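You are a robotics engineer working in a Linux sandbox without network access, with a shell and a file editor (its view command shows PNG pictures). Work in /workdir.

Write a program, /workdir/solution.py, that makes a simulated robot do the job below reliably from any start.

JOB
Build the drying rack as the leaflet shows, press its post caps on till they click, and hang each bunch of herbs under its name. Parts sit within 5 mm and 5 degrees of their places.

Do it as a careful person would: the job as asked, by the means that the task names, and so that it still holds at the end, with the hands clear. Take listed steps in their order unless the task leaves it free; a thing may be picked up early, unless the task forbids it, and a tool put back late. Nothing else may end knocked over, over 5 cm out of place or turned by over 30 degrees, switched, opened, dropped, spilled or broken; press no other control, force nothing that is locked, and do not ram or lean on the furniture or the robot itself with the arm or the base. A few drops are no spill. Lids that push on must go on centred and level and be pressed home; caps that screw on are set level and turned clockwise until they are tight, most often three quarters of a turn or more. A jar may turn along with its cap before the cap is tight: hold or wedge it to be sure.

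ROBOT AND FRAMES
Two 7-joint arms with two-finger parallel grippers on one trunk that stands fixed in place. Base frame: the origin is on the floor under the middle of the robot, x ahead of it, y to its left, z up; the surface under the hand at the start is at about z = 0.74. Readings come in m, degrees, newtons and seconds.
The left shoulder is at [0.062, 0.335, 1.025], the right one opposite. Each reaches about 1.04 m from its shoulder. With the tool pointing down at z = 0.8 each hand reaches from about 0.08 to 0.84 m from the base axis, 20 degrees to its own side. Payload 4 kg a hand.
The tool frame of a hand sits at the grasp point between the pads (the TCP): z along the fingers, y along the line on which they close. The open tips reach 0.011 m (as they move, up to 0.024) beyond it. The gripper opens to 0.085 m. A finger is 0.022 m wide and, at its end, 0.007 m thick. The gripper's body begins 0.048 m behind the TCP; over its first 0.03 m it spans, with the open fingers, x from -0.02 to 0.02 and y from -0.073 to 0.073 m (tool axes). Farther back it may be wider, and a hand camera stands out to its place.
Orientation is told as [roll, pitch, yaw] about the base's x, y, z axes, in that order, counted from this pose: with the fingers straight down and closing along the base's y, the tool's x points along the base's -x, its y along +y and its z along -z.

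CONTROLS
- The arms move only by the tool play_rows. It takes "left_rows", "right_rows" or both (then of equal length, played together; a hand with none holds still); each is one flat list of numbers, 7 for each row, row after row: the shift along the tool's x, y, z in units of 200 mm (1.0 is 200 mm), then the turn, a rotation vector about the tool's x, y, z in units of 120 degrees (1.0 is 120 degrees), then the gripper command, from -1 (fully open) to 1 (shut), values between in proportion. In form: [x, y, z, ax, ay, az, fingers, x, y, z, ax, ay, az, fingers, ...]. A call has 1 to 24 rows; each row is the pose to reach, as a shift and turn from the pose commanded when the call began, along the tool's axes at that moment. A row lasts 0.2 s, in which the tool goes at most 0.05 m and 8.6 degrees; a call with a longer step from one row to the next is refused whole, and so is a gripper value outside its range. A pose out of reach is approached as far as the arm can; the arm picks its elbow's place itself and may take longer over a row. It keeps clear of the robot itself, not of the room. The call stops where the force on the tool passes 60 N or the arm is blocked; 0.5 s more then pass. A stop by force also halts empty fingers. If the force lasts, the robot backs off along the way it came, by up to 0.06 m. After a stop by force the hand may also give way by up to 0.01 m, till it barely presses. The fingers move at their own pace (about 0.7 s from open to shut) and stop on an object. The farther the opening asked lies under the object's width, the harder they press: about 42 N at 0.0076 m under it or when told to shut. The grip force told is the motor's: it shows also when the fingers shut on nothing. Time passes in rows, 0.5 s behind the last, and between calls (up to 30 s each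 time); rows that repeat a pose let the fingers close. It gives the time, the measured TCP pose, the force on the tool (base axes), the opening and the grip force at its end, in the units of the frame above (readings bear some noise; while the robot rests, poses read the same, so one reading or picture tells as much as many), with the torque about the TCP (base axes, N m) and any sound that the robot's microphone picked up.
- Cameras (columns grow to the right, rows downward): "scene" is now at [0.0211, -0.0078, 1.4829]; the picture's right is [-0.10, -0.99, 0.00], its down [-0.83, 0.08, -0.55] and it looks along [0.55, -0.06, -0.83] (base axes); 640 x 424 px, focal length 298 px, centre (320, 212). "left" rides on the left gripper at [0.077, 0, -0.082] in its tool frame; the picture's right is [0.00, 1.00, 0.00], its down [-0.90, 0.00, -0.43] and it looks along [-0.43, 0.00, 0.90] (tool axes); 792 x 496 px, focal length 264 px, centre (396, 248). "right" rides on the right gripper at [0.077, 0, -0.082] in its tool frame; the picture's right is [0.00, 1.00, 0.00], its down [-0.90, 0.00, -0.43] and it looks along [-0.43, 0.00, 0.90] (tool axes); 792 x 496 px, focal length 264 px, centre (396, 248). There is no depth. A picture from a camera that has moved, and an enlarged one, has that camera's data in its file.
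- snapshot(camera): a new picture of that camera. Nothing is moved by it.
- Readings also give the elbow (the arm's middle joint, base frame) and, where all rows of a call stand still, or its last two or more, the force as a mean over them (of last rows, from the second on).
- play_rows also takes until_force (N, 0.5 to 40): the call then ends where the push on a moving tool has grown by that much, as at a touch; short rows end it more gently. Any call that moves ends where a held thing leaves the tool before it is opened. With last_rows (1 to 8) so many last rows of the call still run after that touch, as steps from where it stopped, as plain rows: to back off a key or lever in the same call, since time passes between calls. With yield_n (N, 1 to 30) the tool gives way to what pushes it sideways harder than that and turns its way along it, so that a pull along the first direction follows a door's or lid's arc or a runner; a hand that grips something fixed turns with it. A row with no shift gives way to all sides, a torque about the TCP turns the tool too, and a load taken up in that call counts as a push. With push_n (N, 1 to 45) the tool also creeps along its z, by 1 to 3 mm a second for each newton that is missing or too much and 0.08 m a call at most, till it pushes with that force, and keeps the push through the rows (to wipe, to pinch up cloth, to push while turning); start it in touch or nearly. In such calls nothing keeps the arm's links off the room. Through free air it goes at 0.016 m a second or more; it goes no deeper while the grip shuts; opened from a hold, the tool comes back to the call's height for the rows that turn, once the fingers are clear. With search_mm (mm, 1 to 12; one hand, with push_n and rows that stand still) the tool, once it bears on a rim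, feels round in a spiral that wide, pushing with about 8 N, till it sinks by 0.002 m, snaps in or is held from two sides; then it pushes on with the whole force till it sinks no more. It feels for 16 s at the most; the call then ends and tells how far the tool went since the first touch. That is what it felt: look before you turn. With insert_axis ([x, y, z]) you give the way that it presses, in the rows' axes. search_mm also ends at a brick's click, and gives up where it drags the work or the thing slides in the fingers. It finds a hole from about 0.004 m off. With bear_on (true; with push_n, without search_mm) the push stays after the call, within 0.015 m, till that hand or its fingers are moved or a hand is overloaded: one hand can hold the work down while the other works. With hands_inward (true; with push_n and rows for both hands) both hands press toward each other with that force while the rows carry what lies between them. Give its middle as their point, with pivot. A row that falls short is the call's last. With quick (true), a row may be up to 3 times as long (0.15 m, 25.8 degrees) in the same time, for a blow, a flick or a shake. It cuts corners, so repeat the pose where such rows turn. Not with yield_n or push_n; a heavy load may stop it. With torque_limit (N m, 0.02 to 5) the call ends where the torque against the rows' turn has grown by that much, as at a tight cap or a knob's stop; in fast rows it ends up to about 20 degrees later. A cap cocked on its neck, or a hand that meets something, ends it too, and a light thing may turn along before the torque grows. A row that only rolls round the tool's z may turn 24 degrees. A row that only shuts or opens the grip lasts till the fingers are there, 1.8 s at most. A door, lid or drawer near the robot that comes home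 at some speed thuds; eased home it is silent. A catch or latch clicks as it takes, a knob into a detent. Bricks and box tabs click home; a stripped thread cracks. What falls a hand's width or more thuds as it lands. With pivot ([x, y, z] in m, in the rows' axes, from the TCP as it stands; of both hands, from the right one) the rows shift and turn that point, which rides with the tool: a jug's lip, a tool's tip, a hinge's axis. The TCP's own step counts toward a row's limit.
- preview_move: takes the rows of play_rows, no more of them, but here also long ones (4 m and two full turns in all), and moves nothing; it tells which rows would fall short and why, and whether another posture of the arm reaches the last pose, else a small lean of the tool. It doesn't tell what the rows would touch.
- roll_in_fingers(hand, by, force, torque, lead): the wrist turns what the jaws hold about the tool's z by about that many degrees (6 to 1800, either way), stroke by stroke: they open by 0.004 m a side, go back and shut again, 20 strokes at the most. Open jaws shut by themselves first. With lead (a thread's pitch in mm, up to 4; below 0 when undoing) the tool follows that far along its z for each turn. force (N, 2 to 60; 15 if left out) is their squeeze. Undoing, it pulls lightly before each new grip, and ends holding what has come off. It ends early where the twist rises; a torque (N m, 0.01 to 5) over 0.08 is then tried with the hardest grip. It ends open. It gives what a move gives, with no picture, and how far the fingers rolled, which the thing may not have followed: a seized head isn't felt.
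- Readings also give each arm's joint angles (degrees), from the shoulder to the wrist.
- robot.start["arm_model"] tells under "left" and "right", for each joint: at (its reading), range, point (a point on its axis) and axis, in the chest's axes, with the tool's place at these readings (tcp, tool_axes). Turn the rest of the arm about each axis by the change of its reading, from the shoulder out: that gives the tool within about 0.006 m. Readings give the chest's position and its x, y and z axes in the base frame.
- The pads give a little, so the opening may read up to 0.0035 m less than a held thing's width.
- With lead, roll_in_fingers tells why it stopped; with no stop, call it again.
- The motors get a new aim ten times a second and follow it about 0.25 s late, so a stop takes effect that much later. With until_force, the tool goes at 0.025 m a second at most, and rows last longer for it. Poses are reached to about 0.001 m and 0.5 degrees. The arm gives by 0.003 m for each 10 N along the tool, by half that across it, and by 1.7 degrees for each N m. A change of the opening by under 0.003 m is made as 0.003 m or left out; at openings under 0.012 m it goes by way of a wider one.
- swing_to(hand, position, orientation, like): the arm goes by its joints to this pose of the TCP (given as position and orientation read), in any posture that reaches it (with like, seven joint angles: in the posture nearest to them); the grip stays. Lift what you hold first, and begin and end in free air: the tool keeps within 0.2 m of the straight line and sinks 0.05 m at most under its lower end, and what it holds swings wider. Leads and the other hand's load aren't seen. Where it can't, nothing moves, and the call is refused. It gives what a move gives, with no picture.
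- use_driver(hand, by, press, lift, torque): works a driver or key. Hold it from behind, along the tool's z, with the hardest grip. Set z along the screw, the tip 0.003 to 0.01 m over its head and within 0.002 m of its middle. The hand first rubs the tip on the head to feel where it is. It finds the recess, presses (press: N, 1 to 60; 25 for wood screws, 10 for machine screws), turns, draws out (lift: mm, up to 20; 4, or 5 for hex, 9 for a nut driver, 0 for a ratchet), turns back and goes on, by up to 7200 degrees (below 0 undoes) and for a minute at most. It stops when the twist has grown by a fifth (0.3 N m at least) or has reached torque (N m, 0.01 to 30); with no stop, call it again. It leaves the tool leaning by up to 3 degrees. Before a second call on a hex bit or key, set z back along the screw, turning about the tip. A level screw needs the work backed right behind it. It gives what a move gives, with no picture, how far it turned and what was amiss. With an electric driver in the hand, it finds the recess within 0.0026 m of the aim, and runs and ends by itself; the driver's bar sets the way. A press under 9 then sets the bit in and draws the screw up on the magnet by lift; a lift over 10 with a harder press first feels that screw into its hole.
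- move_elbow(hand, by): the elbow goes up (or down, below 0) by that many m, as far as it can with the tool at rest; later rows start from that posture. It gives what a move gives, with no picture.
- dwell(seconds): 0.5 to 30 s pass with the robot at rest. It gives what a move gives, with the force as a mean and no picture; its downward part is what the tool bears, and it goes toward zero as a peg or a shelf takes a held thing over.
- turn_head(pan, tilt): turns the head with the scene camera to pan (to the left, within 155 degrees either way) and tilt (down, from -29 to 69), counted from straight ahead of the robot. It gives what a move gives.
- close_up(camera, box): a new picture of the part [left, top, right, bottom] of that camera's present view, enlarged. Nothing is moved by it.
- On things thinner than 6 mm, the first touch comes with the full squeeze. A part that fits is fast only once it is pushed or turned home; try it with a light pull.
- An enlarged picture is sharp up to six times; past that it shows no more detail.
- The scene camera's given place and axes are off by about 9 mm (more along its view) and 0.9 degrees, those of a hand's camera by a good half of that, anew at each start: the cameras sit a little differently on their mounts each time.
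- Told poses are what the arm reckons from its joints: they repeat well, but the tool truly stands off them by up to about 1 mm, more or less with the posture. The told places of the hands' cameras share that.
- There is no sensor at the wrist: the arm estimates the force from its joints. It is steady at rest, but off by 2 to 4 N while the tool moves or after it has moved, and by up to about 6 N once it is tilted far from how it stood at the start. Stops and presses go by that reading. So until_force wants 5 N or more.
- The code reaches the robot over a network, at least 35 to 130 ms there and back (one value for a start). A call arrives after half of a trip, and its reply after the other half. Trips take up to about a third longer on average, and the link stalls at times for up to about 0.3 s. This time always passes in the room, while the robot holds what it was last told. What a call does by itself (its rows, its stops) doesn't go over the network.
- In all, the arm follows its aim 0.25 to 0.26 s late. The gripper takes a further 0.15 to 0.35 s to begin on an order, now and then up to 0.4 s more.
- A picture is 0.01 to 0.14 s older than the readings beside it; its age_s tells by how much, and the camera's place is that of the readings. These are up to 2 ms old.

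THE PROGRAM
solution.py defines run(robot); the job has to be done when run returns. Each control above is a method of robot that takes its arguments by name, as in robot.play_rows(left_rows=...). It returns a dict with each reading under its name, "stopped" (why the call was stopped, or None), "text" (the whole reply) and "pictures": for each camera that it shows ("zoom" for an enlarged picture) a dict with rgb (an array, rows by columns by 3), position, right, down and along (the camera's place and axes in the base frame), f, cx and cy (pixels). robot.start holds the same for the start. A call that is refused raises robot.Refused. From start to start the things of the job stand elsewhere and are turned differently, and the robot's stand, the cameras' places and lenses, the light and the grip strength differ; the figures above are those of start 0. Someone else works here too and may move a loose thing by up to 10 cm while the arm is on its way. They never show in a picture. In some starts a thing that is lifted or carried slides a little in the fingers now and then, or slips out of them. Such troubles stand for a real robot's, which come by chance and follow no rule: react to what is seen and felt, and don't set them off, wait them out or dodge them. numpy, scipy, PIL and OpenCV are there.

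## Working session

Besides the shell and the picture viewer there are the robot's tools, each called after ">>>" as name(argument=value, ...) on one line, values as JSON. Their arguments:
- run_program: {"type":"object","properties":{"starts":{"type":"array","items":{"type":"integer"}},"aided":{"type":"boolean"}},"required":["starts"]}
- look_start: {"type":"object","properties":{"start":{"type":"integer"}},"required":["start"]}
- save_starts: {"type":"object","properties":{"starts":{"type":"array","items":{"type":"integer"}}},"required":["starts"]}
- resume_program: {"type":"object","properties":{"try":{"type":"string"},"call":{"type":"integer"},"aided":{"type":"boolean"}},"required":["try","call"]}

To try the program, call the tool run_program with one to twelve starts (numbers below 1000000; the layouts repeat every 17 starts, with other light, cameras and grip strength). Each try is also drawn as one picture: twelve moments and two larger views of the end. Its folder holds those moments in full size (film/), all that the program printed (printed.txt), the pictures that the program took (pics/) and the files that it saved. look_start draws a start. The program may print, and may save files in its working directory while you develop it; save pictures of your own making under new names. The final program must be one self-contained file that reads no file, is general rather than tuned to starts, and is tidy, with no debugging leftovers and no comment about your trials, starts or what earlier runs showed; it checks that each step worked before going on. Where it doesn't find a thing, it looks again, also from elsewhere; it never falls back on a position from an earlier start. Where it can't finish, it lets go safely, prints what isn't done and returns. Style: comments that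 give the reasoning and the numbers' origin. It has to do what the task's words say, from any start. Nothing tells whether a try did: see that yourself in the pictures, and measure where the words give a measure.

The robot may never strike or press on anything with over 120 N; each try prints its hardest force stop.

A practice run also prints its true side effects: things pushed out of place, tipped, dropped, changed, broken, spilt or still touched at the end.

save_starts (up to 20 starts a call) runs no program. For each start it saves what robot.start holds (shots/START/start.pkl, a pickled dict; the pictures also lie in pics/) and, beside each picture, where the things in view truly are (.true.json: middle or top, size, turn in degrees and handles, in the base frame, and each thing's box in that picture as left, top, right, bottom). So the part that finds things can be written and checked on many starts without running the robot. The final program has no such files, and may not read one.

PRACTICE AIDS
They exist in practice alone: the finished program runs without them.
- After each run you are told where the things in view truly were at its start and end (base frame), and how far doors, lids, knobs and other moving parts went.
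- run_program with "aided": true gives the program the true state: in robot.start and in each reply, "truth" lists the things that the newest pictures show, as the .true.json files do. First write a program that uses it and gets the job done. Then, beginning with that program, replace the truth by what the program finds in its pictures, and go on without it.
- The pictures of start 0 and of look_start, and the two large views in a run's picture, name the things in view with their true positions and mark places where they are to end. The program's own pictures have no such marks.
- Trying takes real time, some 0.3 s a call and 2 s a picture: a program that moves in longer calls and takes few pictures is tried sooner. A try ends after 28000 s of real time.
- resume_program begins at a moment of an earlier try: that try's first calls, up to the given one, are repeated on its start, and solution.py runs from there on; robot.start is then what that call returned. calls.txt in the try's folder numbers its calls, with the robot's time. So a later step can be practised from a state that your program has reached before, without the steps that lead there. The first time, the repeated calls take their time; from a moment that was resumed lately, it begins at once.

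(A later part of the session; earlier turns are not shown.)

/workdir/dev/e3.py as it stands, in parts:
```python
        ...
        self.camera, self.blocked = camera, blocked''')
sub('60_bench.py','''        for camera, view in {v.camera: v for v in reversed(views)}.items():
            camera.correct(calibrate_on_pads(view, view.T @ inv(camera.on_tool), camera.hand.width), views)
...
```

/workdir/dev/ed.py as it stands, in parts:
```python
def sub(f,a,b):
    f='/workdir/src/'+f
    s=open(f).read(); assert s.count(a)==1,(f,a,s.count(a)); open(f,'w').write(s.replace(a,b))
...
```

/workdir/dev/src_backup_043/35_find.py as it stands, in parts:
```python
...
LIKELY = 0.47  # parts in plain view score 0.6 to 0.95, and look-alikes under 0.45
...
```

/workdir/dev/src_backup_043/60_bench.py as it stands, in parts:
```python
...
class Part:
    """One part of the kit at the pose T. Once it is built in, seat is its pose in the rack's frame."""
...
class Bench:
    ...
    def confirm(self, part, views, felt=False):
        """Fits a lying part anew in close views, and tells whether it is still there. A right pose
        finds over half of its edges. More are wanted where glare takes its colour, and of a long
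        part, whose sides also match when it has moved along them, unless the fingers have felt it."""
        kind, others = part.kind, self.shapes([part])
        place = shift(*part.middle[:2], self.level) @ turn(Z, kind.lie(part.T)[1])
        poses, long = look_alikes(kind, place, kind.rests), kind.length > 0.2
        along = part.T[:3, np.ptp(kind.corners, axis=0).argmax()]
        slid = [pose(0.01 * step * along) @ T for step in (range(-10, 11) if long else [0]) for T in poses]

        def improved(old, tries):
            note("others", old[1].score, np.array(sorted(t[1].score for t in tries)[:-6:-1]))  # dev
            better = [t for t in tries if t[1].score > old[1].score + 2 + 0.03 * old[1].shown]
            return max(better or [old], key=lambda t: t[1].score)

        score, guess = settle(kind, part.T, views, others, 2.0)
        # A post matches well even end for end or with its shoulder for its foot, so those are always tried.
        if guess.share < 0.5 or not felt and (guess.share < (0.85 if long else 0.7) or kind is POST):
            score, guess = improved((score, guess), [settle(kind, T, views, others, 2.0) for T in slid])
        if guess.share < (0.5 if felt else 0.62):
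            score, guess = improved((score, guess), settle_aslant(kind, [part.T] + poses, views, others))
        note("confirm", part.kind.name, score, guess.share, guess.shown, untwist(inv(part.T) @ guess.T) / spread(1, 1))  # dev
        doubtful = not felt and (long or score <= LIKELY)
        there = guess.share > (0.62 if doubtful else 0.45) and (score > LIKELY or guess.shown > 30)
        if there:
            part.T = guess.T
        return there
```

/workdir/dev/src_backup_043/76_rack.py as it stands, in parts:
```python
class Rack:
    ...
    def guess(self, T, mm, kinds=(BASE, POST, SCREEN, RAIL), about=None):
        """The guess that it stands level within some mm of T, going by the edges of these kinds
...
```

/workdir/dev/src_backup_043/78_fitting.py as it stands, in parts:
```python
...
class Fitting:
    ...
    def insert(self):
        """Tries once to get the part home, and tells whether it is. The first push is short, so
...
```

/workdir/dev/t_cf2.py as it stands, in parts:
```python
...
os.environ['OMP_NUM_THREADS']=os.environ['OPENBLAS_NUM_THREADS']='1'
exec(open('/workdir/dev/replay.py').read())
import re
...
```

```bash
cd /workdir && grep -E "confirm rail|others|rail \[" runs/043_start176/notes.txt | cut -c1-120 | head -20; cat src/35_find.py
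```

```text
[323 618s] rail [0.64 0.46 0.25 0.2  0.2 ]
[325 628s] drag rail [ 0.56 -0.06  0.75] [array([-0.05,  0.04,  0.  ])]
[332 643s] rail [0.67 0.19 0.19 0.19]
[339 667s] others 48.41 [46.78 41.94 38.39 33.81 33.31]
[339 667s] confirm rail 0.68 0.82 172 [-0.57 -0.7  -0.69  0.   -0.06 -0.01]
[343 675s] confirm rail 0.64 0.72 152 [ 0.18 -0.31 -0.03  0.02 -0.11 -0.05]
[353 696s] confirm rail 0.92 0.87 258 [-0.21 -3.65  1.01  0.02 -0.05 -0.38]
[357 706s] confirm rail 0.96 0.96 242 [ 0.32  1.25 -0.11  0.01  0.02  0.02]
[361 713s] confirm rail 0.92 0.96 269 [-0.11  0.04  0.1   0.03  0.04  0.05]
# ---------------------------------------------------------------- finding parts on the table

TABLE = 0.74   # the height that the task gives; the survey refines it
LIKELY = 0.47  # parts in plain view score 0.6 to 0.95, and look-alikes under 0.45


def tones(view):
    """The picture as brightness, warmth (red over blue) and green, in logarithms and relative
    to the table, which cancels the light's strength and cast. The table's colour is the
    commonest one that a camera first sees at table height ahead of the robot."""
    if view.tones is None:
        r, g, b = np.log(view.smooth + 14).transpose(2, 0, 1)
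        colour = np.dstack([(r + g + b) / 3, r - b, g - (r + b) / 2])
        if view.camera.table is None:
            points = Plan((0.4, -0.5), (0.9, 0.5), 0.01).points(TABLE)
            sample = view.at(colour, view.project(points[view.shows(points)])[0])
            alike = cdist(sample[::10, 1:], sample[:, 1:]) < 0.06
            view.camera.table = np.median(sample[alike[alike.sum(1).argmax()]], axis=0)
        sample = colour[::3, ::3].reshape(-1, 3)
        sample = sample[sample[:, 0] > np.log(55)]  # the black fingers have no colour to speak of
        table = sample[np.abs(sample[:, 1:] - view.camera.table[1:]).max(1) < 0.06]
        view.tones = colour - (np.median(table, axis=0) if len(table) > 1000 else view.camera.table)
        # Shade moves the table's colour by up to 0.1; the palest flowers lie 0.3 from it.
        view.things = np.clip((np.hypot(view.tones[..., 1], 1.6 * view.tones[..., 2]) - 0.11) / 0.12, 0, 1)
        view.wood = np.clip((view.tones[..., 1] - 0.25) / 0.2, 0, 1)  # wood is 0.6 to 0.8 warmer
    return view.tones


def colours(views, points, shapes=(), of="tones"):
    """The tones at points, or how surely they show "things" other than bare table, or "wood",
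    averaged over the views that show them; NaN where none does."""
    total, count = 0.0, np.zeros(len(points))
    for view in views:
        tones(view)
        seen = view.shows(points)
        for shape, T in shapes:
            seen[seen] = ~hidden(shape.boxes, apply(inv(T), points[seen]), apply(inv(T), view.eye))
        weight = seen / np.sum((points - view.eye) ** 2, axis=1) ** 2  # near views are the sharper
        values = view.at(getattr(view, of), view.project(points)[0]).reshape(len(points), -1)
        total, count = total + weight[:, None] * values, count + weight
    return total / np.where(count > 0, count, np.nan)[:, None]


def average(values, otherwise):
    values = values[np.isfinite(values).all(1)]
    return values.mean(0) if len(values) >= 3 else np.full(values.shape[1], otherwise)


class Plan:
    """A grid over the table, seen from above: rows along x, columns along y."""

    def __init__(self, lo, hi, cell):
        self.lo, self.cell = np.array(lo[:2], float), cell
        self.shape = tuple(np.ceil((np.array(hi[:2]) - self.lo) / cell).astype(int) + 1)

    def point(self, index, z=0.0):
        index = np.asarray(index, float)
        return np.concatenate([self.lo + index * self.cell, np.full(index.shape[:-1] + (1,), z)], axis=-1)

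    def points(self, z):
        return self.point(np.indices(self.shape).reshape(2, -1).T, z)

    def index(self, points):
        return (np.asarray(points)[..., :2] - self.lo) / self.cell

    def footprint(self, boxes, T, margin=0.0):
        mask = np.zeros(self.shape, np.uint8)
        for lo, hi in boxes:
            corners = apply(T, list(itertools.product(*zip(lo - margin, hi + margin))))
            hull = cv2.convexHull(np.rint(16 * self.index(corners)[:, ::-1]).astype(np.int32))
            cv2.fillConvexPoly(mask, hull, 1, cv2.LINE_8, 4)
        return mask > 0

    def outline(self, kind, T, margin=0.0):
        return binary_fill_holes(self.footprint(kind.bulk, T, margin))


def hull(mask):
    outline = cv2.convexHull(np.argwhere(mask)[:, ::-1].astype(np.int32))
    return cv2.fillConvexPoly(np.zeros(mask.shape, np.uint8), outline, 1) > 0


def centred(kind, cell):
    """A grid about the origin that holds a part at any turn."""
    half = np.ceil((kind.length / 2 * 1.1 + 0.02) / cell) * cell
    return Plan((-half, -half), (half - cell / 2, half - cell / 2), cell)


def template(kind, T, cell):
    """A part's plan at T as weights: the part sums to 1, a band of table round it to -1."""
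    plan = centred(kind, cell)
    inside = plan.footprint(kind.shape.boxes, T, -cell / 3)
    filled = binary_fill_holes(plan.footprint(kind.bulk if kind is not BUNCH else kind.shape.boxes, T))
    gap = distance_transform_edt(~filled) * cell
    band = (gap > 3 * MM) & (gap < 11 * MM)
    return (inside / inside.sum() - band / band.sum()).astype(np.float32)


def candidates(kind, rest, plan, things, level, count):
    """The poses at which a part's plan best matches the map of things, which is NaN off the table."""
    off, things = binary_dilation(np.isnan(things), iterations=3), np.nan_to_num(things, nan=1.0)
    step = 3 if kind.length > 0.2 else 10
    best, yaws = np.full(plan.shape, -1.0, np.float32), np.zeros(plan.shape)
    for yaw in range(0, 360, step):
        weights = template(kind, turn(Z, yaw) @ rest, plan.cell)
        score = cv2.filter2D(things, -1, weights, borderType=cv2.BORDER_REPLICATE)
        yaws[score > best] = yaw
        best = np.maximum(best, score)
    found, best[off] = [], -1
    while len(found) < count and best.max() > 0.35:
        index = np.unravel_index(best.argmax(), best.shape)
        found.append(pose(plan.point(index, level)) @ turn(Z, yaws[index]))
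        best[plan.outline(kind, found[-1] @ rest, 8 * MM)] = -1
        best[index] = -1
    return found


def lying(kind, T, mm, degrees, height=0.7, tilt=0.15):
    """The guess for a part that lies on the table."""
    if kind is BUNCH:  # it has no flat face to lie level on
        height, tilt = max(height, 2.0), 3.0
    elif kind is CAP and T[2, 2] < -0.2:  # nor has a dome
        tilt = 8.0
    return Guess(kind.shape, T, spread((mm, mm, height), (tilt, tilt, degrees)), pose(apply(T, kind.middle)))


def likeness(kind, T, views, others=()):
    """How well the pictures show this part lying at T, from 0 to 1: it must cover its place
    in its own tone, with bare table about it."""
    rng = np.random.default_rng(0)
    boxes = kind.shape.boxes
    sizes = np.cbrt(np.prod(boxes[:, 1] - boxes[:, 0], axis=1))  # so that pegs and tenons have a say
    picked = boxes[rng.choice(len(boxes), 300, p=sizes / sizes.sum())]
    inner = apply(T, picked[:, 0] + rng.uniform(0.15, 0.85, (300, 3)) * (picked[:, 1] - picked[:, 0]))
    corners = apply(T, kind.corners)
    plan = Plan(corners.min(0) - 0.012, corners.max(0) + 0.012, 2 * MM)
    gap = distance_transform_edt(~plan.outline(kind, T)) * plan.cell
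    band = plan.point(np.argwhere((gap > 3 * MM) & (gap < 8 * MM)), corners[:, 2].min())
    cover = colours(views, inner, others, "things")
    if np.isfinite(cover).mean() < 0.25:
        return 0.0
    about = colours(views, band, list(others) + [(kind.shape, T)], "things" if kind is BUNCH else "wood")
    bare = 1 - average(about, 1.0)[0]
    light, warmth, green = np.nanmedian(colours(views, inner, others), axis=0)
    # Walnut is 0.3 to 0.9 darker than the table, the pale wood about as bright. Glare may pale either.
    amiss = {"dark": sum((light > -0.1, warmth < 0.35, green > 0.03)), "light": sum((light < -0.3, warmth < 0.35)),
             "herb": 9 * (stems(T, views) < 0.06)}[kind.tone]
    return average(cover, 0.0)[0] * bare * 0.75 ** amiss


def patch(T, x, y, z):
    """Points that fill a box (ranges in mm) of a part at T."""
    return apply(T, np.array(list(itertools.product(*(np.linspace(*r, 6) for r in (x, y, z))))) * MM)


def stems(T, views):
    """How green a bunch at T is between its twine and its flowers."""
    return average(colours(views, patch(T, (-3, 3), (-3, 3), (-60, -42))), 0.0)[2]


def flowers(T, views):
    return average(colours(views, patch(T, (-9, 9), (-4, 4), (-100, -78))), 0.0)


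def labels(T, views):
    return np.array([average(colours(views, patch(T, peg_x(i) + np.array([-15, 15]), (-6, 6), (RAIL_HEIGHT,) * 2)), 0.0)
                     for i in range(6)])


def on_its_face(T, views, others):
    """A lying post's pose, rolled by a quarter turn if its key holes say so. Its edges look alike on
    any face, but seen from above a hole is darker than the wood by 1, and a plain face even within 0.2."""
    rolled = T @ turn(Z, 90)
    up, sideways = (T, rolled) if abs(T[2, 1]) > abs(T[2, 0]) else (rolled, T)
    top = 10 * np.sign(up[2, 1])
    patches = [np.vstack([patch(up, (-2.5, 2.5), (top, top), (z + beside - 4, z + beside + 4)) for z in KEY_HOLES])
               for beside in (0, -17)]
    holes, wood = (average(colours(views, points, others), np.nan)[0] for points in patches)
    return T if np.isnan(wood - holes) else up if wood - holes > 0.5 else sideways


def settle(kind, T, views, others, mm, **leeway):
    """A score from 0 to 1 for a part lying within some mm of T, and its fitted guess."""
    guess = lying(kind, T, mm, mm / 2 if kind.length > 0.2 else 10 if kind is CAP else 5, **leeway)
    fit([guess], views, others)
    if kind is POST:
        guess.T = on_its_face(guess.T, views, others)
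    return likeness(kind, guess.T, views, others) * (0.5 + 0.5 * guess.share), guess


def settle_aslant(kind, poses, views, others):
    """The good fits of a part that has fallen with one end onto another, some 20 mm high, near
    one of these poses. With so much freedom, half of the edges may match by chance."""
    rng, tilt, tries = np.random.default_rng(0), min(10, np.degrees(0.01 / kind.length)), []
    for T in itertools.islice(itertools.cycle(poses), 100):
        middle, raised = pose(apply(T, kind.middle)), shift(z=rng.uniform(0, 0.012))
        T = raised @ middle @ twist(rng.normal(size=6) * spread(2, 1.5 * tilt)) @ inv(middle) @ T
        tries.append(settle(kind, T, views, others, 3.0, height=4.0, tilt=tilt))
    return [t for t in tries if t[1].share > 0.65]


def look_alikes(kind, place, rests):
    """The poses of a part in these rests at a place on the table. From afar a post's foot is
    hardly told from its top, or a cap's mouth from its dome or side."""
    yaws = {POST: (0, 180), RAIL: (0, 180), KEY: (0, 180), CAP: range(0, 360, 30)}.get(kind, (0,))
    return [place @ turn(Z, yaw) @ rest for rest in rests for yaw in yaws]


def spot(kind, rests, views, plan, things, level, others, count):
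    """The poses of up to count parts of a kind, the likeliest first. things is the map of what
    is still unexplained, and others are the (shape, pose) of the parts already known."""
    found = []
    for rest in rests:
        for place in candidates(kind, rest, plan, things, level, count + 2):
            tries = [settle(kind, T, views, others, 3.0) for T in look_alikes(kind, place, [rest])]
            score, guess = max(tries, key=lambda t: t[0])
            found.append((score * (1 if rest is rests[0] else 0.85), guess))  # in doubt, the usual rest
    note(kind.name, np.array(sorted((f[0] for f in found), reverse=True)))  # dev
    distinct = []
    for score, guess in sorted(found, key=lambda t: -t[0]):
        middle = apply(guess.T, kind.middle)
        known = any(np.linalg.norm(apply(U, kind.middle) - middle) < 0.02 for U in distinct)
        drawn = kind is BASE and guess.share < 0.45  # the leaflet's drawing has its tone, but a third of its edges
        if score > LIKELY and not known and not drawn:
            distinct.append(guess.T)
    return distinct[:count]


def reconcile(views, points):
    """For each hand's camera, the turn about its TCP that makes the views agree best on where
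    among these points things lie. It is rough, but unlike edges it has no false rests."""
    cameras = list(dict.fromkeys(v.camera for v in views))
    seen = np.array([v.shows(points, 10) for v in views])
    blurred = [cv2.GaussianBlur(v.things, (0, 0), 2.5) for v in views]

    def turns(x):
        return {c: inv(c.on_tool) @ twist(np.r_[0, 0, 0, r]) @ c.on_tool for c, r in zip(cameras, x.reshape(-1, 3))}

    def mismatch(x):
        maps = np.array([v.at(b, v.project(points, v.T @ turns(x)[v.camera])[0]) for v, b in zip(views, blurred)])
        return (maps - (maps * seen).sum(0) / np.maximum(seen.sum(0), 1))[seen]

    x, step = np.zeros(3 * len(cameras)), np.radians(0.2)
    for _ in range(8):
        J = np.array([mismatch(x + e) - mismatch(x - e) for e in step * np.eye(len(x))]).T / (2 * step)
        x -= np.linalg.lstsq(J, mismatch(x), rcond=None)[0]
    return turns(x)


def calibrate_on_pads(camera, views):
    """The shift of a hand's camera that lays the open pads where it sees them. Its place is told to
    about 3 mm across its view and 6 mm along it, and the search goes five times as far."""
    views = [copy.copy(view) for view in views if view.camera is camera]
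    for view in views:
        view.T, view.blocked = camera.on_tool, unblocked
    shape, origin = pad_shape(camera.hand.width), np.eye(4)
    shifts = itertools.product(range(-15, 16, 5), range(-15, 16, 5), range(-28, 29, 7))
    tries = [Guess(shape, pose(camera.on_tool[:3, :3] @ s * MM), spread(2.5, 0), origin) for s in shifts]
    for pads in tries:
        fit([pads], views)
    pads = Guess(shape, max(tries, key=lambda guess: guess.score).T, spread(1, 0), origin)
    fit([pads], views)
    note("pads", pads.share, pads.shown, pads.T[:3, 3] / MM)  # dev
    if pads.share < 0.6:  # a right fit finds nine tenths of their edges, a false one half
        raise Trouble(f"the {camera.name} camera can't make out its own pads")
    return inv(camera.on_tool) @ inv(pads.T) @ camera.on_tool
```

```bash
cd /workdir && python3 - <<'E'
import sys; sys.path.insert(0,'/workdir/dev')
from ed import sub
sub('60_bench.py','''        there = guess.share > (0.62 if doubtful else 0.45) and (score > LIKELY or guess.shown > 30)
''','''        # A rail on edge has the long edges of a flat one that lies further aside, so its colours must fit too.
        telling = guess.shown > 30 and not Part(kind, guess.T).on_edge
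        there = guess.share > (0.62 if doubtful else 0.45) and (score > LIKELY or telling)
''')
E
python3 dev/build.py dev troubles=14; timeout 300 python3 dev/t_cf2.py runs/042_start173 2>&1 | cut -c1-170
```

```text
2864 lines
042_start173 59 rail  False 0.06 0.32 old 0.95 ang 0 0 tilt 0 4 [-7.] 5.5
042_start173 349 rail  False 0.36 0.73 old 0.98 ang 0 0 tilt 0 33 [ 15. 111. 110.  97.  86.  86.] 6.8
042_start173 353 rail felt False 0.23 0.72 old 0.95 ang 0 0 tilt 0 33 [-4. 39. 38. 37. 37. 36.] 2.6
```

>>> run_program(starts=[180,181,182,183,184,185,186,187,188,189,190,191])

```text
start 180: the program ran to its end; ended at 1292 s after 669 calls; force stops 0; side effects: none; picture: runs/044_start180/film.png
truly, at the start (base frame, m): rack base middle [0.705, -0.02, 0.757], turned 166.0 degrees; rack post middle [0.339, -0.08, 0.75], turned 94.0 degrees; drying screen middle [0.478, 0.17, 0.748], turned 5.0 degrees; wooden key middle [0.39, -0.575, 0.746], turned 140.0 degrees; wooden key middle [0.362, -0.451, 0.746], turned -45.0 degrees; rack post middle [0.391, -0.038, 0.75], turned 93.0 degrees; drying screen middle [0.525, 0.305, 0.748], turned -2.0 degrees; wooden key middle [0.599, -0.481, 0.746], turned -96.0 degrees; wooden key middle [0.492, -0.499, 0.746], turned 34.0 degrees; lavender bunch middle [0.603, -0.326, 0.752], turned -80.0 degrees; marigold bunch middle [0.415, -0.262, 0.752], turned -102.0 degrees; mint bunch middle [0.67, -0.413, 0.752], turned -76.0 degrees; rose bunch middle [0.488, -0.389, 0.752], turned -92.0 degrees; chamomile bunch middle [0.599, -0.248, 0.752], turned -88.0 degrees; cornflower bunch middle [0.416, -0.332, 0.752], turned -83.0 degrees; peg rail middle [0.582, -0.159, 0.749], turned 0.0 degrees
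truly, at the end (base frame, m): rack base middle [0.646, -0.01, 0.757], turned -99.0 degrees; rack post middle [0.624, -0.143, 0.879], turned 81.0 degrees; drying screen middle [0.645, -0.009, 0.81], turned -99.0 degrees; wooden key middle [0.662, 0.124, 0.796], turned -99.0 degrees; wooden key middle [0.619, -0.143, 0.838], turned -98.0 degrees; rack post middle [0.667, 0.124, 0.879], turned 81.0 degrees; drying screen middle [0.645, -0.009, 0.852], turned -99.0 degrees; wooden key middle [0.619, -0.142, 0.796], turned -100.0 degrees; wooden key middle [0.662, 0.124, 0.838], turned -98.0 degrees; lavender bunch middle [0.633, 0.091, 0.94], turned -99.0 degrees; marigold bunch middle [0.627, 0.053, 0.94], turned -99.0 degrees; mint bunch middle [0.621, 0.014, 0.94], turned -99.0 degrees; rose bunch middle [0.614, -0.024, 0.94], turned -99.0 degrees; chamomile bunch middle [0.608, -0.063, 0.94], turned -98.0 degrees; cornflower bunch middle [0.602, -0.101, 0.94], turned -99.0 degrees; peg rail middle [0.627, -0.007, 0.994], turned -99.0 degrees
The rack is built and the herbs are hung.
real 2493 cpu 238 calls 669 {'t': 1291.8, 'pics': 251, 'base': 0, 'troubles': 1}

start 181: the program ran to its end; ended at 1291 s after 676 calls; force stops 0; side effects: none; picture: runs/044_start181/film.png
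truly, at the start (base frame, m): rack base middle [0.734, -0.001, 0.757], turned -14.0 degrees; rack post middle [0.361, -0.019, 0.75], turned 92.0 degrees; drying screen middle [0.484, 0.183, 0.748], turned 2.0 degrees; wooden key middle [0.355, -0.547, 0.746], turned 40.0 degrees; wooden key middle [0.561, -0.563, 0.746], turned -30.0 degrees; rack post middle [0.403, -0.05, 0.75], turned 90.0 degrees; drying screen middle [0.504, 0.307, 0.748], turned -1.0 degrees; wooden key middle [0.634, -0.52, 0.746], turned -176.0 degrees; wooden key middle [0.456, -0.519, 0.746], turned 134.0 degrees; lavender bunch middle [0.637, -0.328, 0.752], turned -90.0 degrees; marigold bunch middle [0.425, -0.25, 0.752], turned -91.0 degrees; mint bunch middle [0.644, -0.419, 0.752], turned -85.0 degrees; rose bunch middle [0.439, -0.371, 0.752], turned -89.0 degrees; chamomile bunch middle [0.657, -0.199, 0.752], turned -122.0 degrees; cornflower bunch middle [0.423, -0.314, 0.752], turned -88.0 degrees; peg rail middle [0.492, -0.041, 0.749], turned 80.0 degrees
truly, at the end (base frame, m): rack base middle [0.645, 0.027, 0.757], turned -83.0 degrees; rack post middle [0.63, 0.161, 0.879], turned 97.0 degrees; drying screen middle [0.645, 0.027, 0.81], turned -84.0 degrees; wooden key middle [0.625, 0.16, 0.838], turned -83.0 degrees; wooden key middle [0.656, -0.108, 0.838], turned -84.0 degrees; rack post middle [0.66, -0.108, 0.879], turned 96.0 degrees; drying screen middle [0.645, 0.026, 0.852], turned -84.0 degrees; wooden key middle [0.625, 0.161, 0.796], turned -84.0 degrees; wooden key middle [0.656, -0.108, 0.796], turned -83.0 degrees; lavender bunch middle [0.606, 0.121, 0.94], turned -83.0 degrees; marigold bunch middle [0.61, 0.082, 0.94], turned -83.0 degrees;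 mint bunch middle [0.614, 0.043, 0.94], turned -83.0 degrees; rose bunch middle [0.619, 0.004, 0.94], turned -83.0 degrees; chamomile bunch middle [0.624, -0.034, 0.94], turned -83.0 degrees; cornflower bunch middle [0.629, -0.073, 0.94], turned -83.0 degrees; peg rail middle [0.626, 0.025, 0.994], turned -83.0 degrees
The rack is built and the herbs are hung.
real 2571 cpu 244 calls 676 {'t': 1291.3, 'pics': 245, 'base': 0, 'troubles': 1}

start 182: the program ran to its end; ended at 1428 s after 753 calls; force stops 0; side effects: none; picture: runs/044_start182/film.png
truly, at the start (base frame, m): rack base middle [0.774, 0.092, 0.757], turned -88.0 degrees; rack post middle [0.498, 0.105, 0.75], turned 82.0 degrees; drying screen middle [0.666, 0.349, 0.748], turned 0.0 degrees; wooden key middle [0.631, -0.373, 0.746], turned -143.0 degrees; wooden key middle [0.705, -0.352, 0.746], turned -5.0 degrees; rack post middle [0.553, 0.1, 0.75], turned 90.0 degrees; drying screen middle [0.655, 0.459, 0.748], turned 0.0 degrees; wooden key middle [0.567, -0.407, 0.746], turned 175.0 degrees; wooden key middle [0.597, -0.295, 0.746], turned 109.0 degrees; lavender bunch middle [0.743, -0.178, 0.752], turned -83.0 degrees; marigold bunch middle [0.575, -0.111, 0.752], turned -97.0 degrees; mint bunch middle [0.79, -0.244, 0.752], turned -95.0 degrees; rose bunch middle [0.586, -0.23, 0.752], turned -91.0 degrees; chamomile bunch middle [0.724, -0.119, 0.752], turned -92.0 degrees; cornflower bunch middle [0.579, -0.171, 0.752], turned -87.0 degrees; peg rail middle [0.636, 0.105, 0.749], turned -80.0 degrees
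truly, at the end (base frame, m): rack base middle [0.595, 0.082, 0.757], turned -93.0 degrees; rack post middle [0.602, 0.216, 0.879], turned 87.0 degrees; drying screen middle [0.594, 0.081, 0.81], turned -93.0 degrees; wooden key middle [0.598, 0.217, 0.796], turned -93.0 degrees; wooden key middle [0.598, 0.217, 0.838], turned -93.0 degrees; rack post middle [0.587, -0.053, 0.879], turned 87.0 degrees; drying screen middle [0.595, 0.082, 0.852], turned -94.0 degrees; wooden key middle [0.583, -0.053, 0.796], turned -93.0 degrees; wooden key middle [0.583, -0.053, 0.838], turned -93.0 degrees; lavender bunch middle [0.571, 0.18, 0.94], turned -93.0 degrees; marigold bunch middle [0.57, 0.141, 0.94], turned -93.0 degrees; mint bunch middle [0.568, 0.103, 0.94], turned -93.0 degrees; rose bunch middle [0.565, 0.064, 0.94], turned -94.0 degrees; chamomile bunch middle [0.563, 0.025, 0.94], turned -93.0 degrees; cornflower bunch middle [0.56, -0.014, 0.94], turned -94.0 degrees; peg rail middle [0.576, 0.083, 0.994], turned -93.0 degrees
The rack is built and the herbs are hung.
real 2640 cpu 258 calls 753 {'t': 1428.2, 'pics': 266, 'base': 0}

start 183: the program ran to its end; ended at 1354 s after 698 calls; force stops 0; side effects: none; picture: runs/044_start183/film.png
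truly, at the start (base frame, m): rack base middle [0.693, 0.032, 0.757], turned -91.0 degrees; rack post middle [0.452, 0.041, 0.75], turned 92.0 degrees; drying screen middle [0.608, 0.284, 0.748], turned 6.0 degrees; wooden key middle [0.438, -0.294, 0.746], turned 7.0 degrees; wooden key middle [0.793, -0.114, 0.746], turned 174.0 degrees; rack post middle [0.503, 0.065, 0.75], turned 90.0 degrees; drying screen middle [0.573, 0.449, 0.748], turned -6.0 degrees; wooden key middle [0.473, -0.432, 0.746], turned 133.0 degrees; wooden key middle [0.778, -0.439, 0.746], turned 116.0 degrees; lavender bunch middle [0.703, -0.214, 0.752], turned -94.0 degrees; marigold bunch middle [0.52, -0.144, 0.752], turned -86.0 degrees; mint bunch middle [0.737, -0.293, 0.752], turned -75.0 degrees; rose bunch middle [0.569, -0.338, 0.752], turned -105.0 degrees; chamomile bunch middle [0.686, -0.16, 0.752], turned -90.0 degrees; cornflower bunch middle [0.553, -0.259, 0.752], turned -92.0 degrees; peg rail middle [0.569, 0.049, 0.749], turned -94.0 degrees
truly, at the end (base frame, m): rack base middle [0.627, 0.04, 0.757], turned -81.0 degrees; rack post middle [0.647, -0.093, 0.879], turned 99.0 degrees; drying screen middle [0.626, 0.04, 0.852], turned 99.0 degrees; wooden key middle [0.643, -0.094, 0.796], turned -81.0 degrees; wooden key middle [0.643, -0.094, 0.838], turned -81.0 degrees; rack post middle [0.606, 0.173, 0.879], turned 99.0 degrees; drying screen middle [0.628, 0.04, 0.81], turned -81.0 degrees; wooden key middle [0.601, 0.173, 0.796], turned -81.0 degrees; wooden key middle [0.602, 0.173, 0.838], turned -81.0 degrees; lavender bunch middle [0.584, 0.133, 0.94], turned -81.0 degrees; marigold bunch middle [0.589, 0.094, 0.94], turned -81.0 degrees; mint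 bunch middle [0.595, 0.056, 0.94], turned -81.0 degrees; rose bunch middle [0.601, 0.017, 0.94], turned -81.0 degrees; chamomile bunch middle [0.608, -0.021, 0.94], turned -81.0 degrees; cornflower bunch middle [0.614, -0.06, 0.94], turned -81.0 degrees; peg rail middle [0.608, 0.038, 0.994], turned -81.0 degrees
The rack is built and the herbs are hung.
real 2517 cpu 230 calls 698 {'t': 1353.8, 'pics': 247, 'base': 0}

start 184: the program ran to its end; ended at 1196 s after 663 calls; force stops 0; side effects: rack chamomile is still touched; picture: runs/044_start184/film.png
truly, at the start (base frame, m): rack base middle [0.712, 0.048, 0.757], turned -101.0 degrees; rack post middle [0.455, 0.029, 0.75], turned 91.0 degrees; drying screen middle [0.63, 0.298, 0.748], turned 1.0 degrees; wooden key middle [0.601, -0.343, 0.746], turned -82.0 degrees; wooden key middle [0.765, -0.377, 0.746], turned -155.0 degrees; rack post middle [0.499, 0.034, 0.75], turned 89.0 degrees; drying screen middle [0.69, 0.429, 0.748], turned -2.0 degrees; wooden key middle [0.749, -0.479, 0.746], turned -118.0 degrees; wooden key middle [0.502, -0.405, 0.746], turned -57.0 degrees; lavender bunch middle [0.665, -0.217, 0.752], turned -88.0 degrees; marigold bunch middle [0.504, -0.149, 0.752], turned -91.0 degrees; mint bunch middle [0.666, -0.282, 0.752], turned -100.0 degrees; rose bunch middle [0.52, -0.285, 0.752], turned -89.0 degrees; chamomile bunch middle [0.695, -0.158, 0.752], turned -96.0 degrees; cornflower bunch middle [0.482, -0.213, 0.752], turned -101.0 degrees; peg rail middle [0.573, 0.052, 0.749], turned -88.0 degrees
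truly, at the end (base frame, m): rack base middle [0.615, 0.049, 0.757], turned -96.0 degrees; rack post middle [0.601, -0.085, 0.879], turned 84.0 degrees; drying screen middle [0.614, 0.049, 0.852], turned 84.0 degrees; wooden key middle [0.624, 0.184, 0.838], turned -96.0 degrees; wooden key middle [0.624, 0.184, 0.796], turned -96.0 degrees; rack post middle [0.628, 0.183, 0.879], turned 84.0 degrees; drying screen middle [0.615, 0.05, 0.81], turned -96.0 degrees; wooden key middle [0.596, -0.085, 0.796], turned -96.0 degrees; wooden key middle [0.596, -0.085, 0.838], turned -96.0 degrees; lavender bunch middle [0.596, 0.149, 0.94], turned -96.0 degrees; marigold bunch middle [0.592, 0.111, 0.94], turned -96.0 degrees; mint bunch middle [0.589, 0.072, 0.94], turned -96.0 degrees; rose bunch middle [0.584, 0.033, 0.94], turned -96.0 degrees; chamomile bunch middle [0.646, -0.19, 0.804], turned -92.0 degrees; cornflower bunch middle [0.482, -0.213, 0.752], turned -101.0 degrees; peg rail middle [0.596, 0.051, 0.994], turned -96.0 degrees
real 2507 cpu 310 calls 663 {'t': 1195.6, 'pics': 228, 'base': 0, 'troubles': 15}

start 185: the program ran to its end; ended at 1357 s after 722 calls; force stops 0; side effects: none; picture: runs/044_start185/film.png
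truly, at the start (base frame, m): rack base middle [0.72, 0.071, 0.757], turned -169.0 degrees; rack post middle [0.345, 0.042, 0.75], turned 82.0 degrees; drying screen middle [0.489, 0.29, 0.748], turned 4.0 degrees; wooden key middle [0.392, -0.401, 0.746], turned -177.0 degrees; wooden key middle [0.701, -0.196, 0.746], turned -139.0 degrees; rack post middle [0.403, 0.05, 0.75], turned 90.0 degrees; drying screen middle [0.505, 0.409, 0.748], turned 0.0 degrees; wooden key middle [0.448, -0.397, 0.746], turned -166.0 degrees; wooden key middle [0.465, -0.481, 0.746], turned -85.0 degrees; lavender bunch middle [0.584, -0.215, 0.752], turned -84.0 degrees; marigold bunch middle [0.401, -0.164, 0.752], turned -80.0 degrees; mint bunch middle [0.615, -0.325, 0.752], turned -115.0 degrees; rose bunch middle [0.432, -0.284, 0.752], turned -89.0 degrees; chamomile bunch middle [0.634, -0.103, 0.752], turned -82.0 degrees; cornflower bunch middle [0.422, -0.228, 0.752], turned -93.0 degrees; peg rail middle [0.481, 0.064, 0.749], turned -87.0 degrees
truly, at the end (base frame, m): rack base middle [0.585, 0.09, 0.757], turned -99.0 degrees; rack post middle [0.563, -0.043, 0.879], turned 81.0 degrees; drying screen middle [0.585, 0.09, 0.852], turned 81.0 degrees; wooden key middle [0.559, -0.042, 0.796], turned -99.0 degrees; wooden key middle [0.559, -0.043, 0.838], turned -99.0 degrees; rack post middle [0.606, 0.223, 0.879], turned 81.0 degrees; drying screen middle [0.585, 0.091, 0.81], turned -99.0 degrees; wooden key middle [0.602, 0.224, 0.796], turned -99.0 degrees; wooden key middle [0.602, 0.224, 0.838], turned -99.0 degrees; lavender bunch middle [0.571, 0.191, 0.94], turned -99.0 degrees; marigold bunch middle [0.566, 0.152, 0.94], turned -99.0 degrees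; mint bunch middle [0.56, 0.114, 0.94], turned -99.0 degrees; rose bunch middle [0.553, 0.075, 0.94], turned -99.0 degrees; chamomile bunch middle [0.547, 0.037, 0.94], turned -100.0 degrees; cornflower bunch middle [0.541, -0.002, 0.94], turned -99.0 degrees; peg rail middle [0.566, 0.093, 0.994], turned -99.0 degrees
The rack is built and the herbs are hung.
real 2651 cpu 259 calls 722 {'t': 1356.9, 'pics': 263, 'base': 0, 'troubles': 5}

start 186: the program ran to its end; ended at 1388 s after 721 calls; force stops 0; side effects: none; picture: runs/044_start186/film.png
truly, at the start (base frame, m): rack base middle [0.849, -0.039, 0.757], turned -166.0 degrees; rack post middle [0.431, -0.09, 0.75], turned 91.0 degrees; drying screen middle [0.584, 0.196, 0.748], turned 1.0 degrees; wooden key middle [0.463, -0.477, 0.746], turned 129.0 degrees; wooden key middle [0.582, -0.586, 0.746], turned 14.0 degrees; rack post middle [0.482, -0.094, 0.75], turned 92.0 degrees; drying screen middle [0.605, 0.309, 0.748], turned 0.0 degrees; wooden key middle [0.596, -0.45, 0.746], turned -140.0 degrees; wooden key middle [0.708, -0.529, 0.746], turned 141.0 degrees; lavender bunch middle [0.708, -0.323, 0.752], turned -84.0 degrees; marigold bunch middle [0.522, -0.272, 0.752], turned -88.0 degrees; mint bunch middle [0.722, -0.431, 0.752], turned -92.0 degrees; rose bunch middle [0.562, -0.374, 0.752], turned -93.0 degrees; chamomile bunch middle [0.667, -0.261, 0.752], turned -91.0 degrees; cornflower bunch middle [0.521, -0.322, 0.752], turned -90.0 degrees; peg rail middle [0.606, -0.032, 0.749], turned -85.0 degrees
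truly, at the end (base frame, m): rack base middle [0.635, -0.029, 0.757], turned -97.0 degrees; rack post middle [0.619, -0.163, 0.879], turned 83.0 degrees; drying screen middle [0.635, -0.03, 0.852], turned -97.0 degrees; wooden key middle [0.614, -0.163, 0.796], turned -97.0 degrees; wooden key middle [0.614, -0.162, 0.838], turned -96.0 degrees; rack post middle [0.65, 0.105, 0.879], turned 83.0 degrees; drying screen middle [0.634, -0.029, 0.81], turned -97.0 degrees; wooden key middle [0.646, 0.106, 0.796], turned -97.0 degrees; wooden key middle [0.646, 0.106, 0.838], turned -96.0 degrees; lavender bunch middle [0.618, 0.071, 0.94], turned -97.0 degrees; marigold bunch middle [0.613, 0.032, 0.94], turned -97.0 degrees; mint bunch middle [0.609, -0.006, 0.94], turned -97.0 degrees; rose bunch middle [0.604, -0.045, 0.94], turned -96.0 degrees; chamomile bunch middle [0.599, -0.084, 0.94], turned -97.0 degrees; cornflower bunch middle [0.595, -0.122, 0.94], turned -97.0 degrees; peg rail middle [0.616, -0.027, 0.994], turned -97.0 degrees
The rack is built and the herbs are hung.
real 2580 cpu 255 calls 721 {'t': 1387.4, 'pics': 263, 'base': 0, 'troubles': 2}

start 187: the program ran to its end; ended at 1290 s after 655 calls; force stops 0; side effects: none; picture: runs/044_start187/film.png
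truly, at the start (base frame, m): rack base middle [0.608, -0.067, 0.757], turned -91.0 degrees; rack post middle [0.352, -0.06, 0.75], turned 87.0 degrees; drying screen middle [0.541, 0.175, 0.748], turned 5.0 degrees; wooden key middle [0.467, -0.579, 0.746], turned 83.0 degrees; wooden key middle [0.61, -0.456, 0.746], turned -162.0 degrees; rack post middle [0.412, -0.048, 0.75], turned 91.0 degrees; drying screen middle [0.652, 0.336, 0.748], turned 2.0 degrees; wooden key middle [0.394, -0.484, 0.746], turned -128.0 degrees; wooden key middle [0.472, -0.478, 0.746], turned 12.0 degrees; lavender bunch middle [0.569, -0.331, 0.752], turned -89.0 degrees; marigold bunch middle [0.441, -0.266, 0.752], turned -86.0 degrees; mint bunch middle [0.568, -0.383, 0.752], turned -92.0 degrees; rose bunch middle [0.385, -0.387, 0.752], turned -83.0 degrees; chamomile bunch middle [0.585, -0.272, 0.752], turned -96.0 degrees; cornflower bunch middle [0.417, -0.327, 0.752], turned -86.0 degrees; peg rail middle [0.485, -0.069, 0.749], turned -96.0 degrees
truly, at the end (base frame, m): rack base middle [0.609, -0.067, 0.757], turned -91.0 degrees; rack post middle [0.607, -0.201, 0.879], turned 89.0 degrees; drying screen middle [0.609, -0.067, 0.852], turned -91.0 degrees; wooden key middle [0.606, 0.069, 0.838], turned -91.0 degrees; wooden key middle [0.606, 0.069, 0.796], turned -91.0 degrees; rack post middle [0.61, 0.068, 0.879], turned 89.0 degrees; drying screen middle [0.609, -0.066, 0.81], turned -91.0 degrees; wooden key middle [0.602, -0.201, 0.838], turned -90.0 degrees; wooden key middle [0.602, -0.202, 0.796], turned -91.0 degrees; lavender bunch middle [0.582, 0.031, 0.94], turned -91.0 degrees; marigold bunch middle [0.582, -0.008, 0.94], turned -91.0 degrees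; mint bunch middle [0.582, -0.047, 0.94], turned -91.0 degrees; rose bunch middle [0.58, -0.086, 0.94], turned -91.0 degrees; chamomile bunch middle [0.581, -0.125, 0.94], turned -91.0 degrees; cornflower bunch middle [0.579, -0.164, 0.94], turned -91.0 degrees; peg rail middle [0.59, -0.067, 0.994], turned -91.0 degrees
The rack is built and the herbs are hung.
real 2411 cpu 228 calls 655 {'t': 1289.9, 'pics': 243, 'base': 0}

start 188: the program ran to its end; ended at 1197 s after 642 calls; force stops 0; side effects: none; picture: runs/044_start188/film.png
truly, at the start (base frame, m): rack base middle [0.574, -0.055, 0.757], turned -98.0 degrees; rack post middle [0.28, -0.065, 0.75], turned 92.0 degrees; drying screen middle [0.418, 0.188, 0.748], turned 0.0 degrees; wooden key middle [0.343, -0.523, 0.746], turned -57.0 degrees; wooden key middle [0.601, -0.583, 0.746], turned -46.0 degrees; rack post middle [0.339, -0.03, 0.75], turned 83.0 degrees; drying screen middle [0.453, 0.351, 0.748], turned -3.0 degrees; wooden key middle [0.527, -0.503, 0.746], turned 166.0 degrees; wooden key middle [0.647, -0.469, 0.746], turned -157.0 degrees; lavender bunch middle [0.532, -0.322, 0.752], turned -84.0 degrees; marigold bunch middle [0.354, -0.268, 0.752], turned -88.0 degrees; mint bunch middle [0.552, -0.396, 0.752], turned -87.0 degrees; rose bunch middle [0.374, -0.429, 0.752], turned -57.0 degrees; chamomile bunch middle [0.495, -0.258, 0.752], turned -93.0 degrees; cornflower bunch middle [0.34, -0.337, 0.752], turned -92.0 degrees; peg rail middle [0.424, -0.048, 0.749], turned -94.0 degrees
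truly, at the end (base frame, m): rack base middle [0.575, -0.055, 0.757], turned -98.0 degrees; rack post middle [0.555, -0.188, 0.879], turned 82.0 degrees; drying screen middle [0.575, -0.054, 0.852], turned -98.0 degrees; wooden key middle [0.589, 0.08, 0.838], turned -98.0 degrees; wooden key middle [0.551, -0.188, 0.838], turned -98.0 degrees; rack post middle [0.594, 0.079, 0.879], turned -99.0 degrees; drying screen middle [0.576, -0.054, 0.81], turned -98.0 degrees; wooden key middle [0.589, 0.079, 0.796], turned -98.0 degrees; wooden key middle [0.551, -0.188, 0.796], turned -98.0 degrees; lavender bunch middle [0.561, 0.045, 0.94], turned -98.0 degrees; marigold bunch middle [0.556, 0.007, 0.94], turned -98.0 degrees; mint bunch middle [0.55, -0.032, 0.94], turned -98.0 degrees; rose bunch middle [0.544, -0.07, 0.94], turned -98.0 degrees; chamomile bunch middle [0.538, -0.109, 0.94], turned -98.0 degrees; cornflower bunch middle [0.532, -0.148, 0.94], turned -97.0 degrees; peg rail middle [0.556, -0.052, 0.994], turned -98.0 degrees
The rack is built and the herbs are hung.
real 2322 cpu 227 calls 642 {'t': 1197.4, 'pics': 244, 'base': 0}

start 189: the program ran to its end; ended at 1312 s after 682 calls; force stops 0; side effects: none; picture: runs/044_start189/film.png
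truly, at the start (base frame, m): rack base middle [0.672, 0.048, 0.757], turned -90.0 degrees; rack post middle [0.382, 0.009, 0.75], turned 90.0 degrees; drying screen middle [0.532, 0.289, 0.748], turned 2.0 degrees; wooden key middle [0.752, -0.463, 0.746], turned 46.0 degrees; wooden key middle [0.623, -0.397, 0.746], turned -63.0 degrees; rack post middle [0.456, 0.082, 0.75], turned 90.0 degrees; drying screen middle [0.55, 0.408, 0.748], turned -1.0 degrees; wooden key middle [0.512, -0.456, 0.746], turned -27.0 degrees; wooden key middle [0.444, -0.369, 0.746], turned -5.0 degrees; lavender bunch middle [0.624, -0.222, 0.752], turned -86.0 degrees; marigold bunch middle [0.458, -0.167, 0.752], turned -87.0 degrees; mint bunch middle [0.67, -0.298, 0.752], turned -69.0 degrees; rose bunch middle [0.476, -0.297, 0.752], turned -95.0 degrees; chamomile bunch middle [0.625, -0.156, 0.752], turned -91.0 degrees; cornflower bunch middle [0.469, -0.224, 0.752], turned -88.0 degrees; peg rail middle [0.54, 0.031, 0.749], turned -96.0 degrees
truly, at the end (base frame, m): rack base middle [0.622, 0.041, 0.757], turned -91.0 degrees; rack post middle [0.62, -0.094, 0.879], turned 89.0 degrees; drying screen middle [0.623, 0.042, 0.81], turned 89.0 degrees; wooden key middle [0.615, -0.095, 0.838], turned -91.0 degrees; wooden key middle [0.619, 0.176, 0.838], turned -91.0 degrees; rack post middle [0.623, 0.176, 0.879], turned 89.0 degrees; drying screen middle [0.622, 0.041, 0.852], turned 89.0 degrees; wooden key middle [0.615, -0.095, 0.796], turned -91.0 degrees; wooden key middle [0.619, 0.176, 0.796], turned -90.0 degrees; lavender bunch middle [0.595, 0.139, 0.94], turned -91.0 degrees; marigold bunch middle [0.595, 0.1, 0.94], turned -91.0 degrees; mint bunch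 middle [0.594, 0.061, 0.94], turned -91.0 degrees; rose bunch middle [0.593, 0.022, 0.94], turned -91.0 degrees; chamomile bunch middle [0.591, -0.017, 0.94], turned -91.0 degrees; cornflower bunch middle [0.591, -0.056, 0.94], turned -91.0 degrees; peg rail middle [0.603, 0.041, 0.994], turned -91.0 degrees
The rack is built and the herbs are hung.
real 2500 cpu 240 calls 682 {'t': 1312.2, 'pics': 248, 'base': 0, 'troubles': 2}

start 190: the program ran to its end; ended at 1496 s after 771 calls; force stops 0; side effects: none; picture: runs/044_start190/film.png
truly, at the start (base frame, m): rack base middle [0.664, -0.047, 0.757], turned -93.0 degrees; rack post middle [0.371, -0.065, 0.75], turned 90.0 degrees; drying screen middle [0.537, 0.189, 0.748], turned -3.0 degrees; wooden key middle [0.585, -0.451, 0.746], turned 104.0 degrees; wooden key middle [0.486, -0.57, 0.746], turned 142.0 degrees; rack post middle [0.421, -0.037, 0.75], turned 89.0 degrees; drying screen middle [0.629, 0.324, 0.748], turned 1.0 degrees; wooden key middle [0.636, -0.586, 0.746], turned -19.0 degrees; wooden key middle [0.387, -0.496, 0.746], turned 96.0 degrees; lavender bunch middle [0.628, -0.331, 0.752], turned -88.0 degrees; marigold bunch middle [0.444, -0.268, 0.752], turned -85.0 degrees; mint bunch middle [0.641, -0.397, 0.752], turned -88.0 degrees; rose bunch middle [0.492, -0.395, 0.752], turned -85.0 degrees; chamomile bunch middle [0.689, -0.244, 0.752], turned -91.0 degrees; cornflower bunch middle [0.473, -0.336, 0.752], turned -89.0 degrees; peg rail middle [0.517, -0.076, 0.749], turned -91.0 degrees
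truly, at the end (base frame, m): rack base middle [0.62, -0.047, 0.757], turned -88.0 degrees; rack post middle [0.624, -0.182, 0.879], turned 92.0 degrees; drying screen middle [0.62, -0.047, 0.852], turned -88.0 degrees; wooden key middle [0.619, -0.182, 0.838], turned -88.0 degrees; wooden key middle [0.611, 0.088, 0.796], turned -89.0 degrees; rack post middle [0.616, 0.088, 0.879], turned 92.0 degrees; drying screen middle [0.621, -0.048, 0.81], turned -88.0 degrees; wooden key middle [0.611, 0.088, 0.838], turned -89.0 degrees; wooden key middle [0.619, -0.182, 0.796], turned -88.0 degrees; lavender bunch middle [0.588, 0.05, 0.94], turned -88.0 degrees; marigold bunch middle [0.589, 0.011, 0.94], turned -88.0 degrees; mint bunch middle [0.591, -0.028, 0.94], turned -88.0 degrees; rose bunch middle [0.592, -0.067, 0.94], turned -89.0 degrees; chamomile bunch middle [0.593, -0.106, 0.94], turned -88.0 degrees; cornflower bunch middle [0.593, -0.145, 0.94], turned -88.0 degrees; peg rail middle [0.601, -0.047, 0.994], turned -88.0 degrees
The rack is built and the herbs are hung.
real 2759 cpu 277 calls 771 {'t': 1495.5, 'pics': 272, 'base': 0, 'troubles': 3}

start 191: the program ran to its end; ended at 1446 s after 722 calls; force stops 0; side effects: none; picture: runs/044_start191/film.png
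truly, at the start (base frame, m): rack base middle [0.625, -0.115, 0.757], turned -88.0 degrees; rack post middle [0.349, -0.135, 0.75], turned 87.0 degrees; drying screen middle [0.621, 0.145, 0.748], turned 3.0 degrees; wooden key middle [0.427, -0.54, 0.746], turned 179.0 degrees; wooden key middle [0.522, -0.498, 0.746], turned -87.0 degrees; rack post middle [0.4, -0.12, 0.75], turned 89.0 degrees; drying screen middle [0.514, 0.28, 0.748], turned -6.0 degrees; wooden key middle [0.49, -0.632, 0.746], turned -123.0 degrees; wooden key middle [0.599, -0.613, 0.746], turned -173.0 degrees; lavender bunch middle [0.6, -0.371, 0.752], turned -97.0 degrees; marigold bunch middle [0.438, -0.303, 0.752], turned -90.0 degrees; mint bunch middle [0.583, -0.439, 0.752], turned -86.0 degrees; rose bunch middle [0.416, -0.441, 0.752], turned -83.0 degrees; chamomile bunch middle [0.587, -0.314, 0.752], turned -88.0 degrees; cornflower bunch middle [0.41, -0.376, 0.752], turned -95.0 degrees; peg rail middle [0.476, -0.083, 0.749], turned -88.0 degrees
truly, at the end (base frame, m): rack base middle [0.592, -0.087, 0.757], turned -88.0 degrees; rack post middle [0.595, -0.222, 0.879], turned 92.0 degrees; drying screen middle [0.592, -0.087, 0.852], turned 92.0 degrees; wooden key middle [0.583, 0.047, 0.796], turned -89.0 degrees; wooden key middle [0.591, -0.222, 0.838], turned -88.0 degrees; rack post middle [0.588, 0.048, 0.879], turned 92.0 degrees; drying screen middle [0.593, -0.087, 0.81], turned -88.0 degrees; wooden key middle [0.583, 0.048, 0.838], turned -89.0 degrees; wooden key middle [0.59, -0.222, 0.796], turned -89.0 degrees; lavender bunch middle [0.562, 0.009, 0.94], turned -89.0 degrees; marigold bunch middle [0.562, -0.03, 0.94], turned -89.0 degrees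; mint bunch middle [0.563, -0.069, 0.94], turned -89.0 degrees; rose bunch middle [0.564, -0.108, 0.94], turned -89.0 degrees; chamomile bunch middle [0.565, -0.147, 0.94], turned -89.0 degrees; cornflower bunch middle [0.566, -0.186, 0.94], turned -89.0 degrees; peg rail middle [0.573, -0.088, 0.994], turned -89.0 degrees
The rack is built and the herbs are hung.
real 2596 cpu 269 calls 722 {'t': 1446.0, 'pics': 255, 'base': 0, 'troubles': 2}
```

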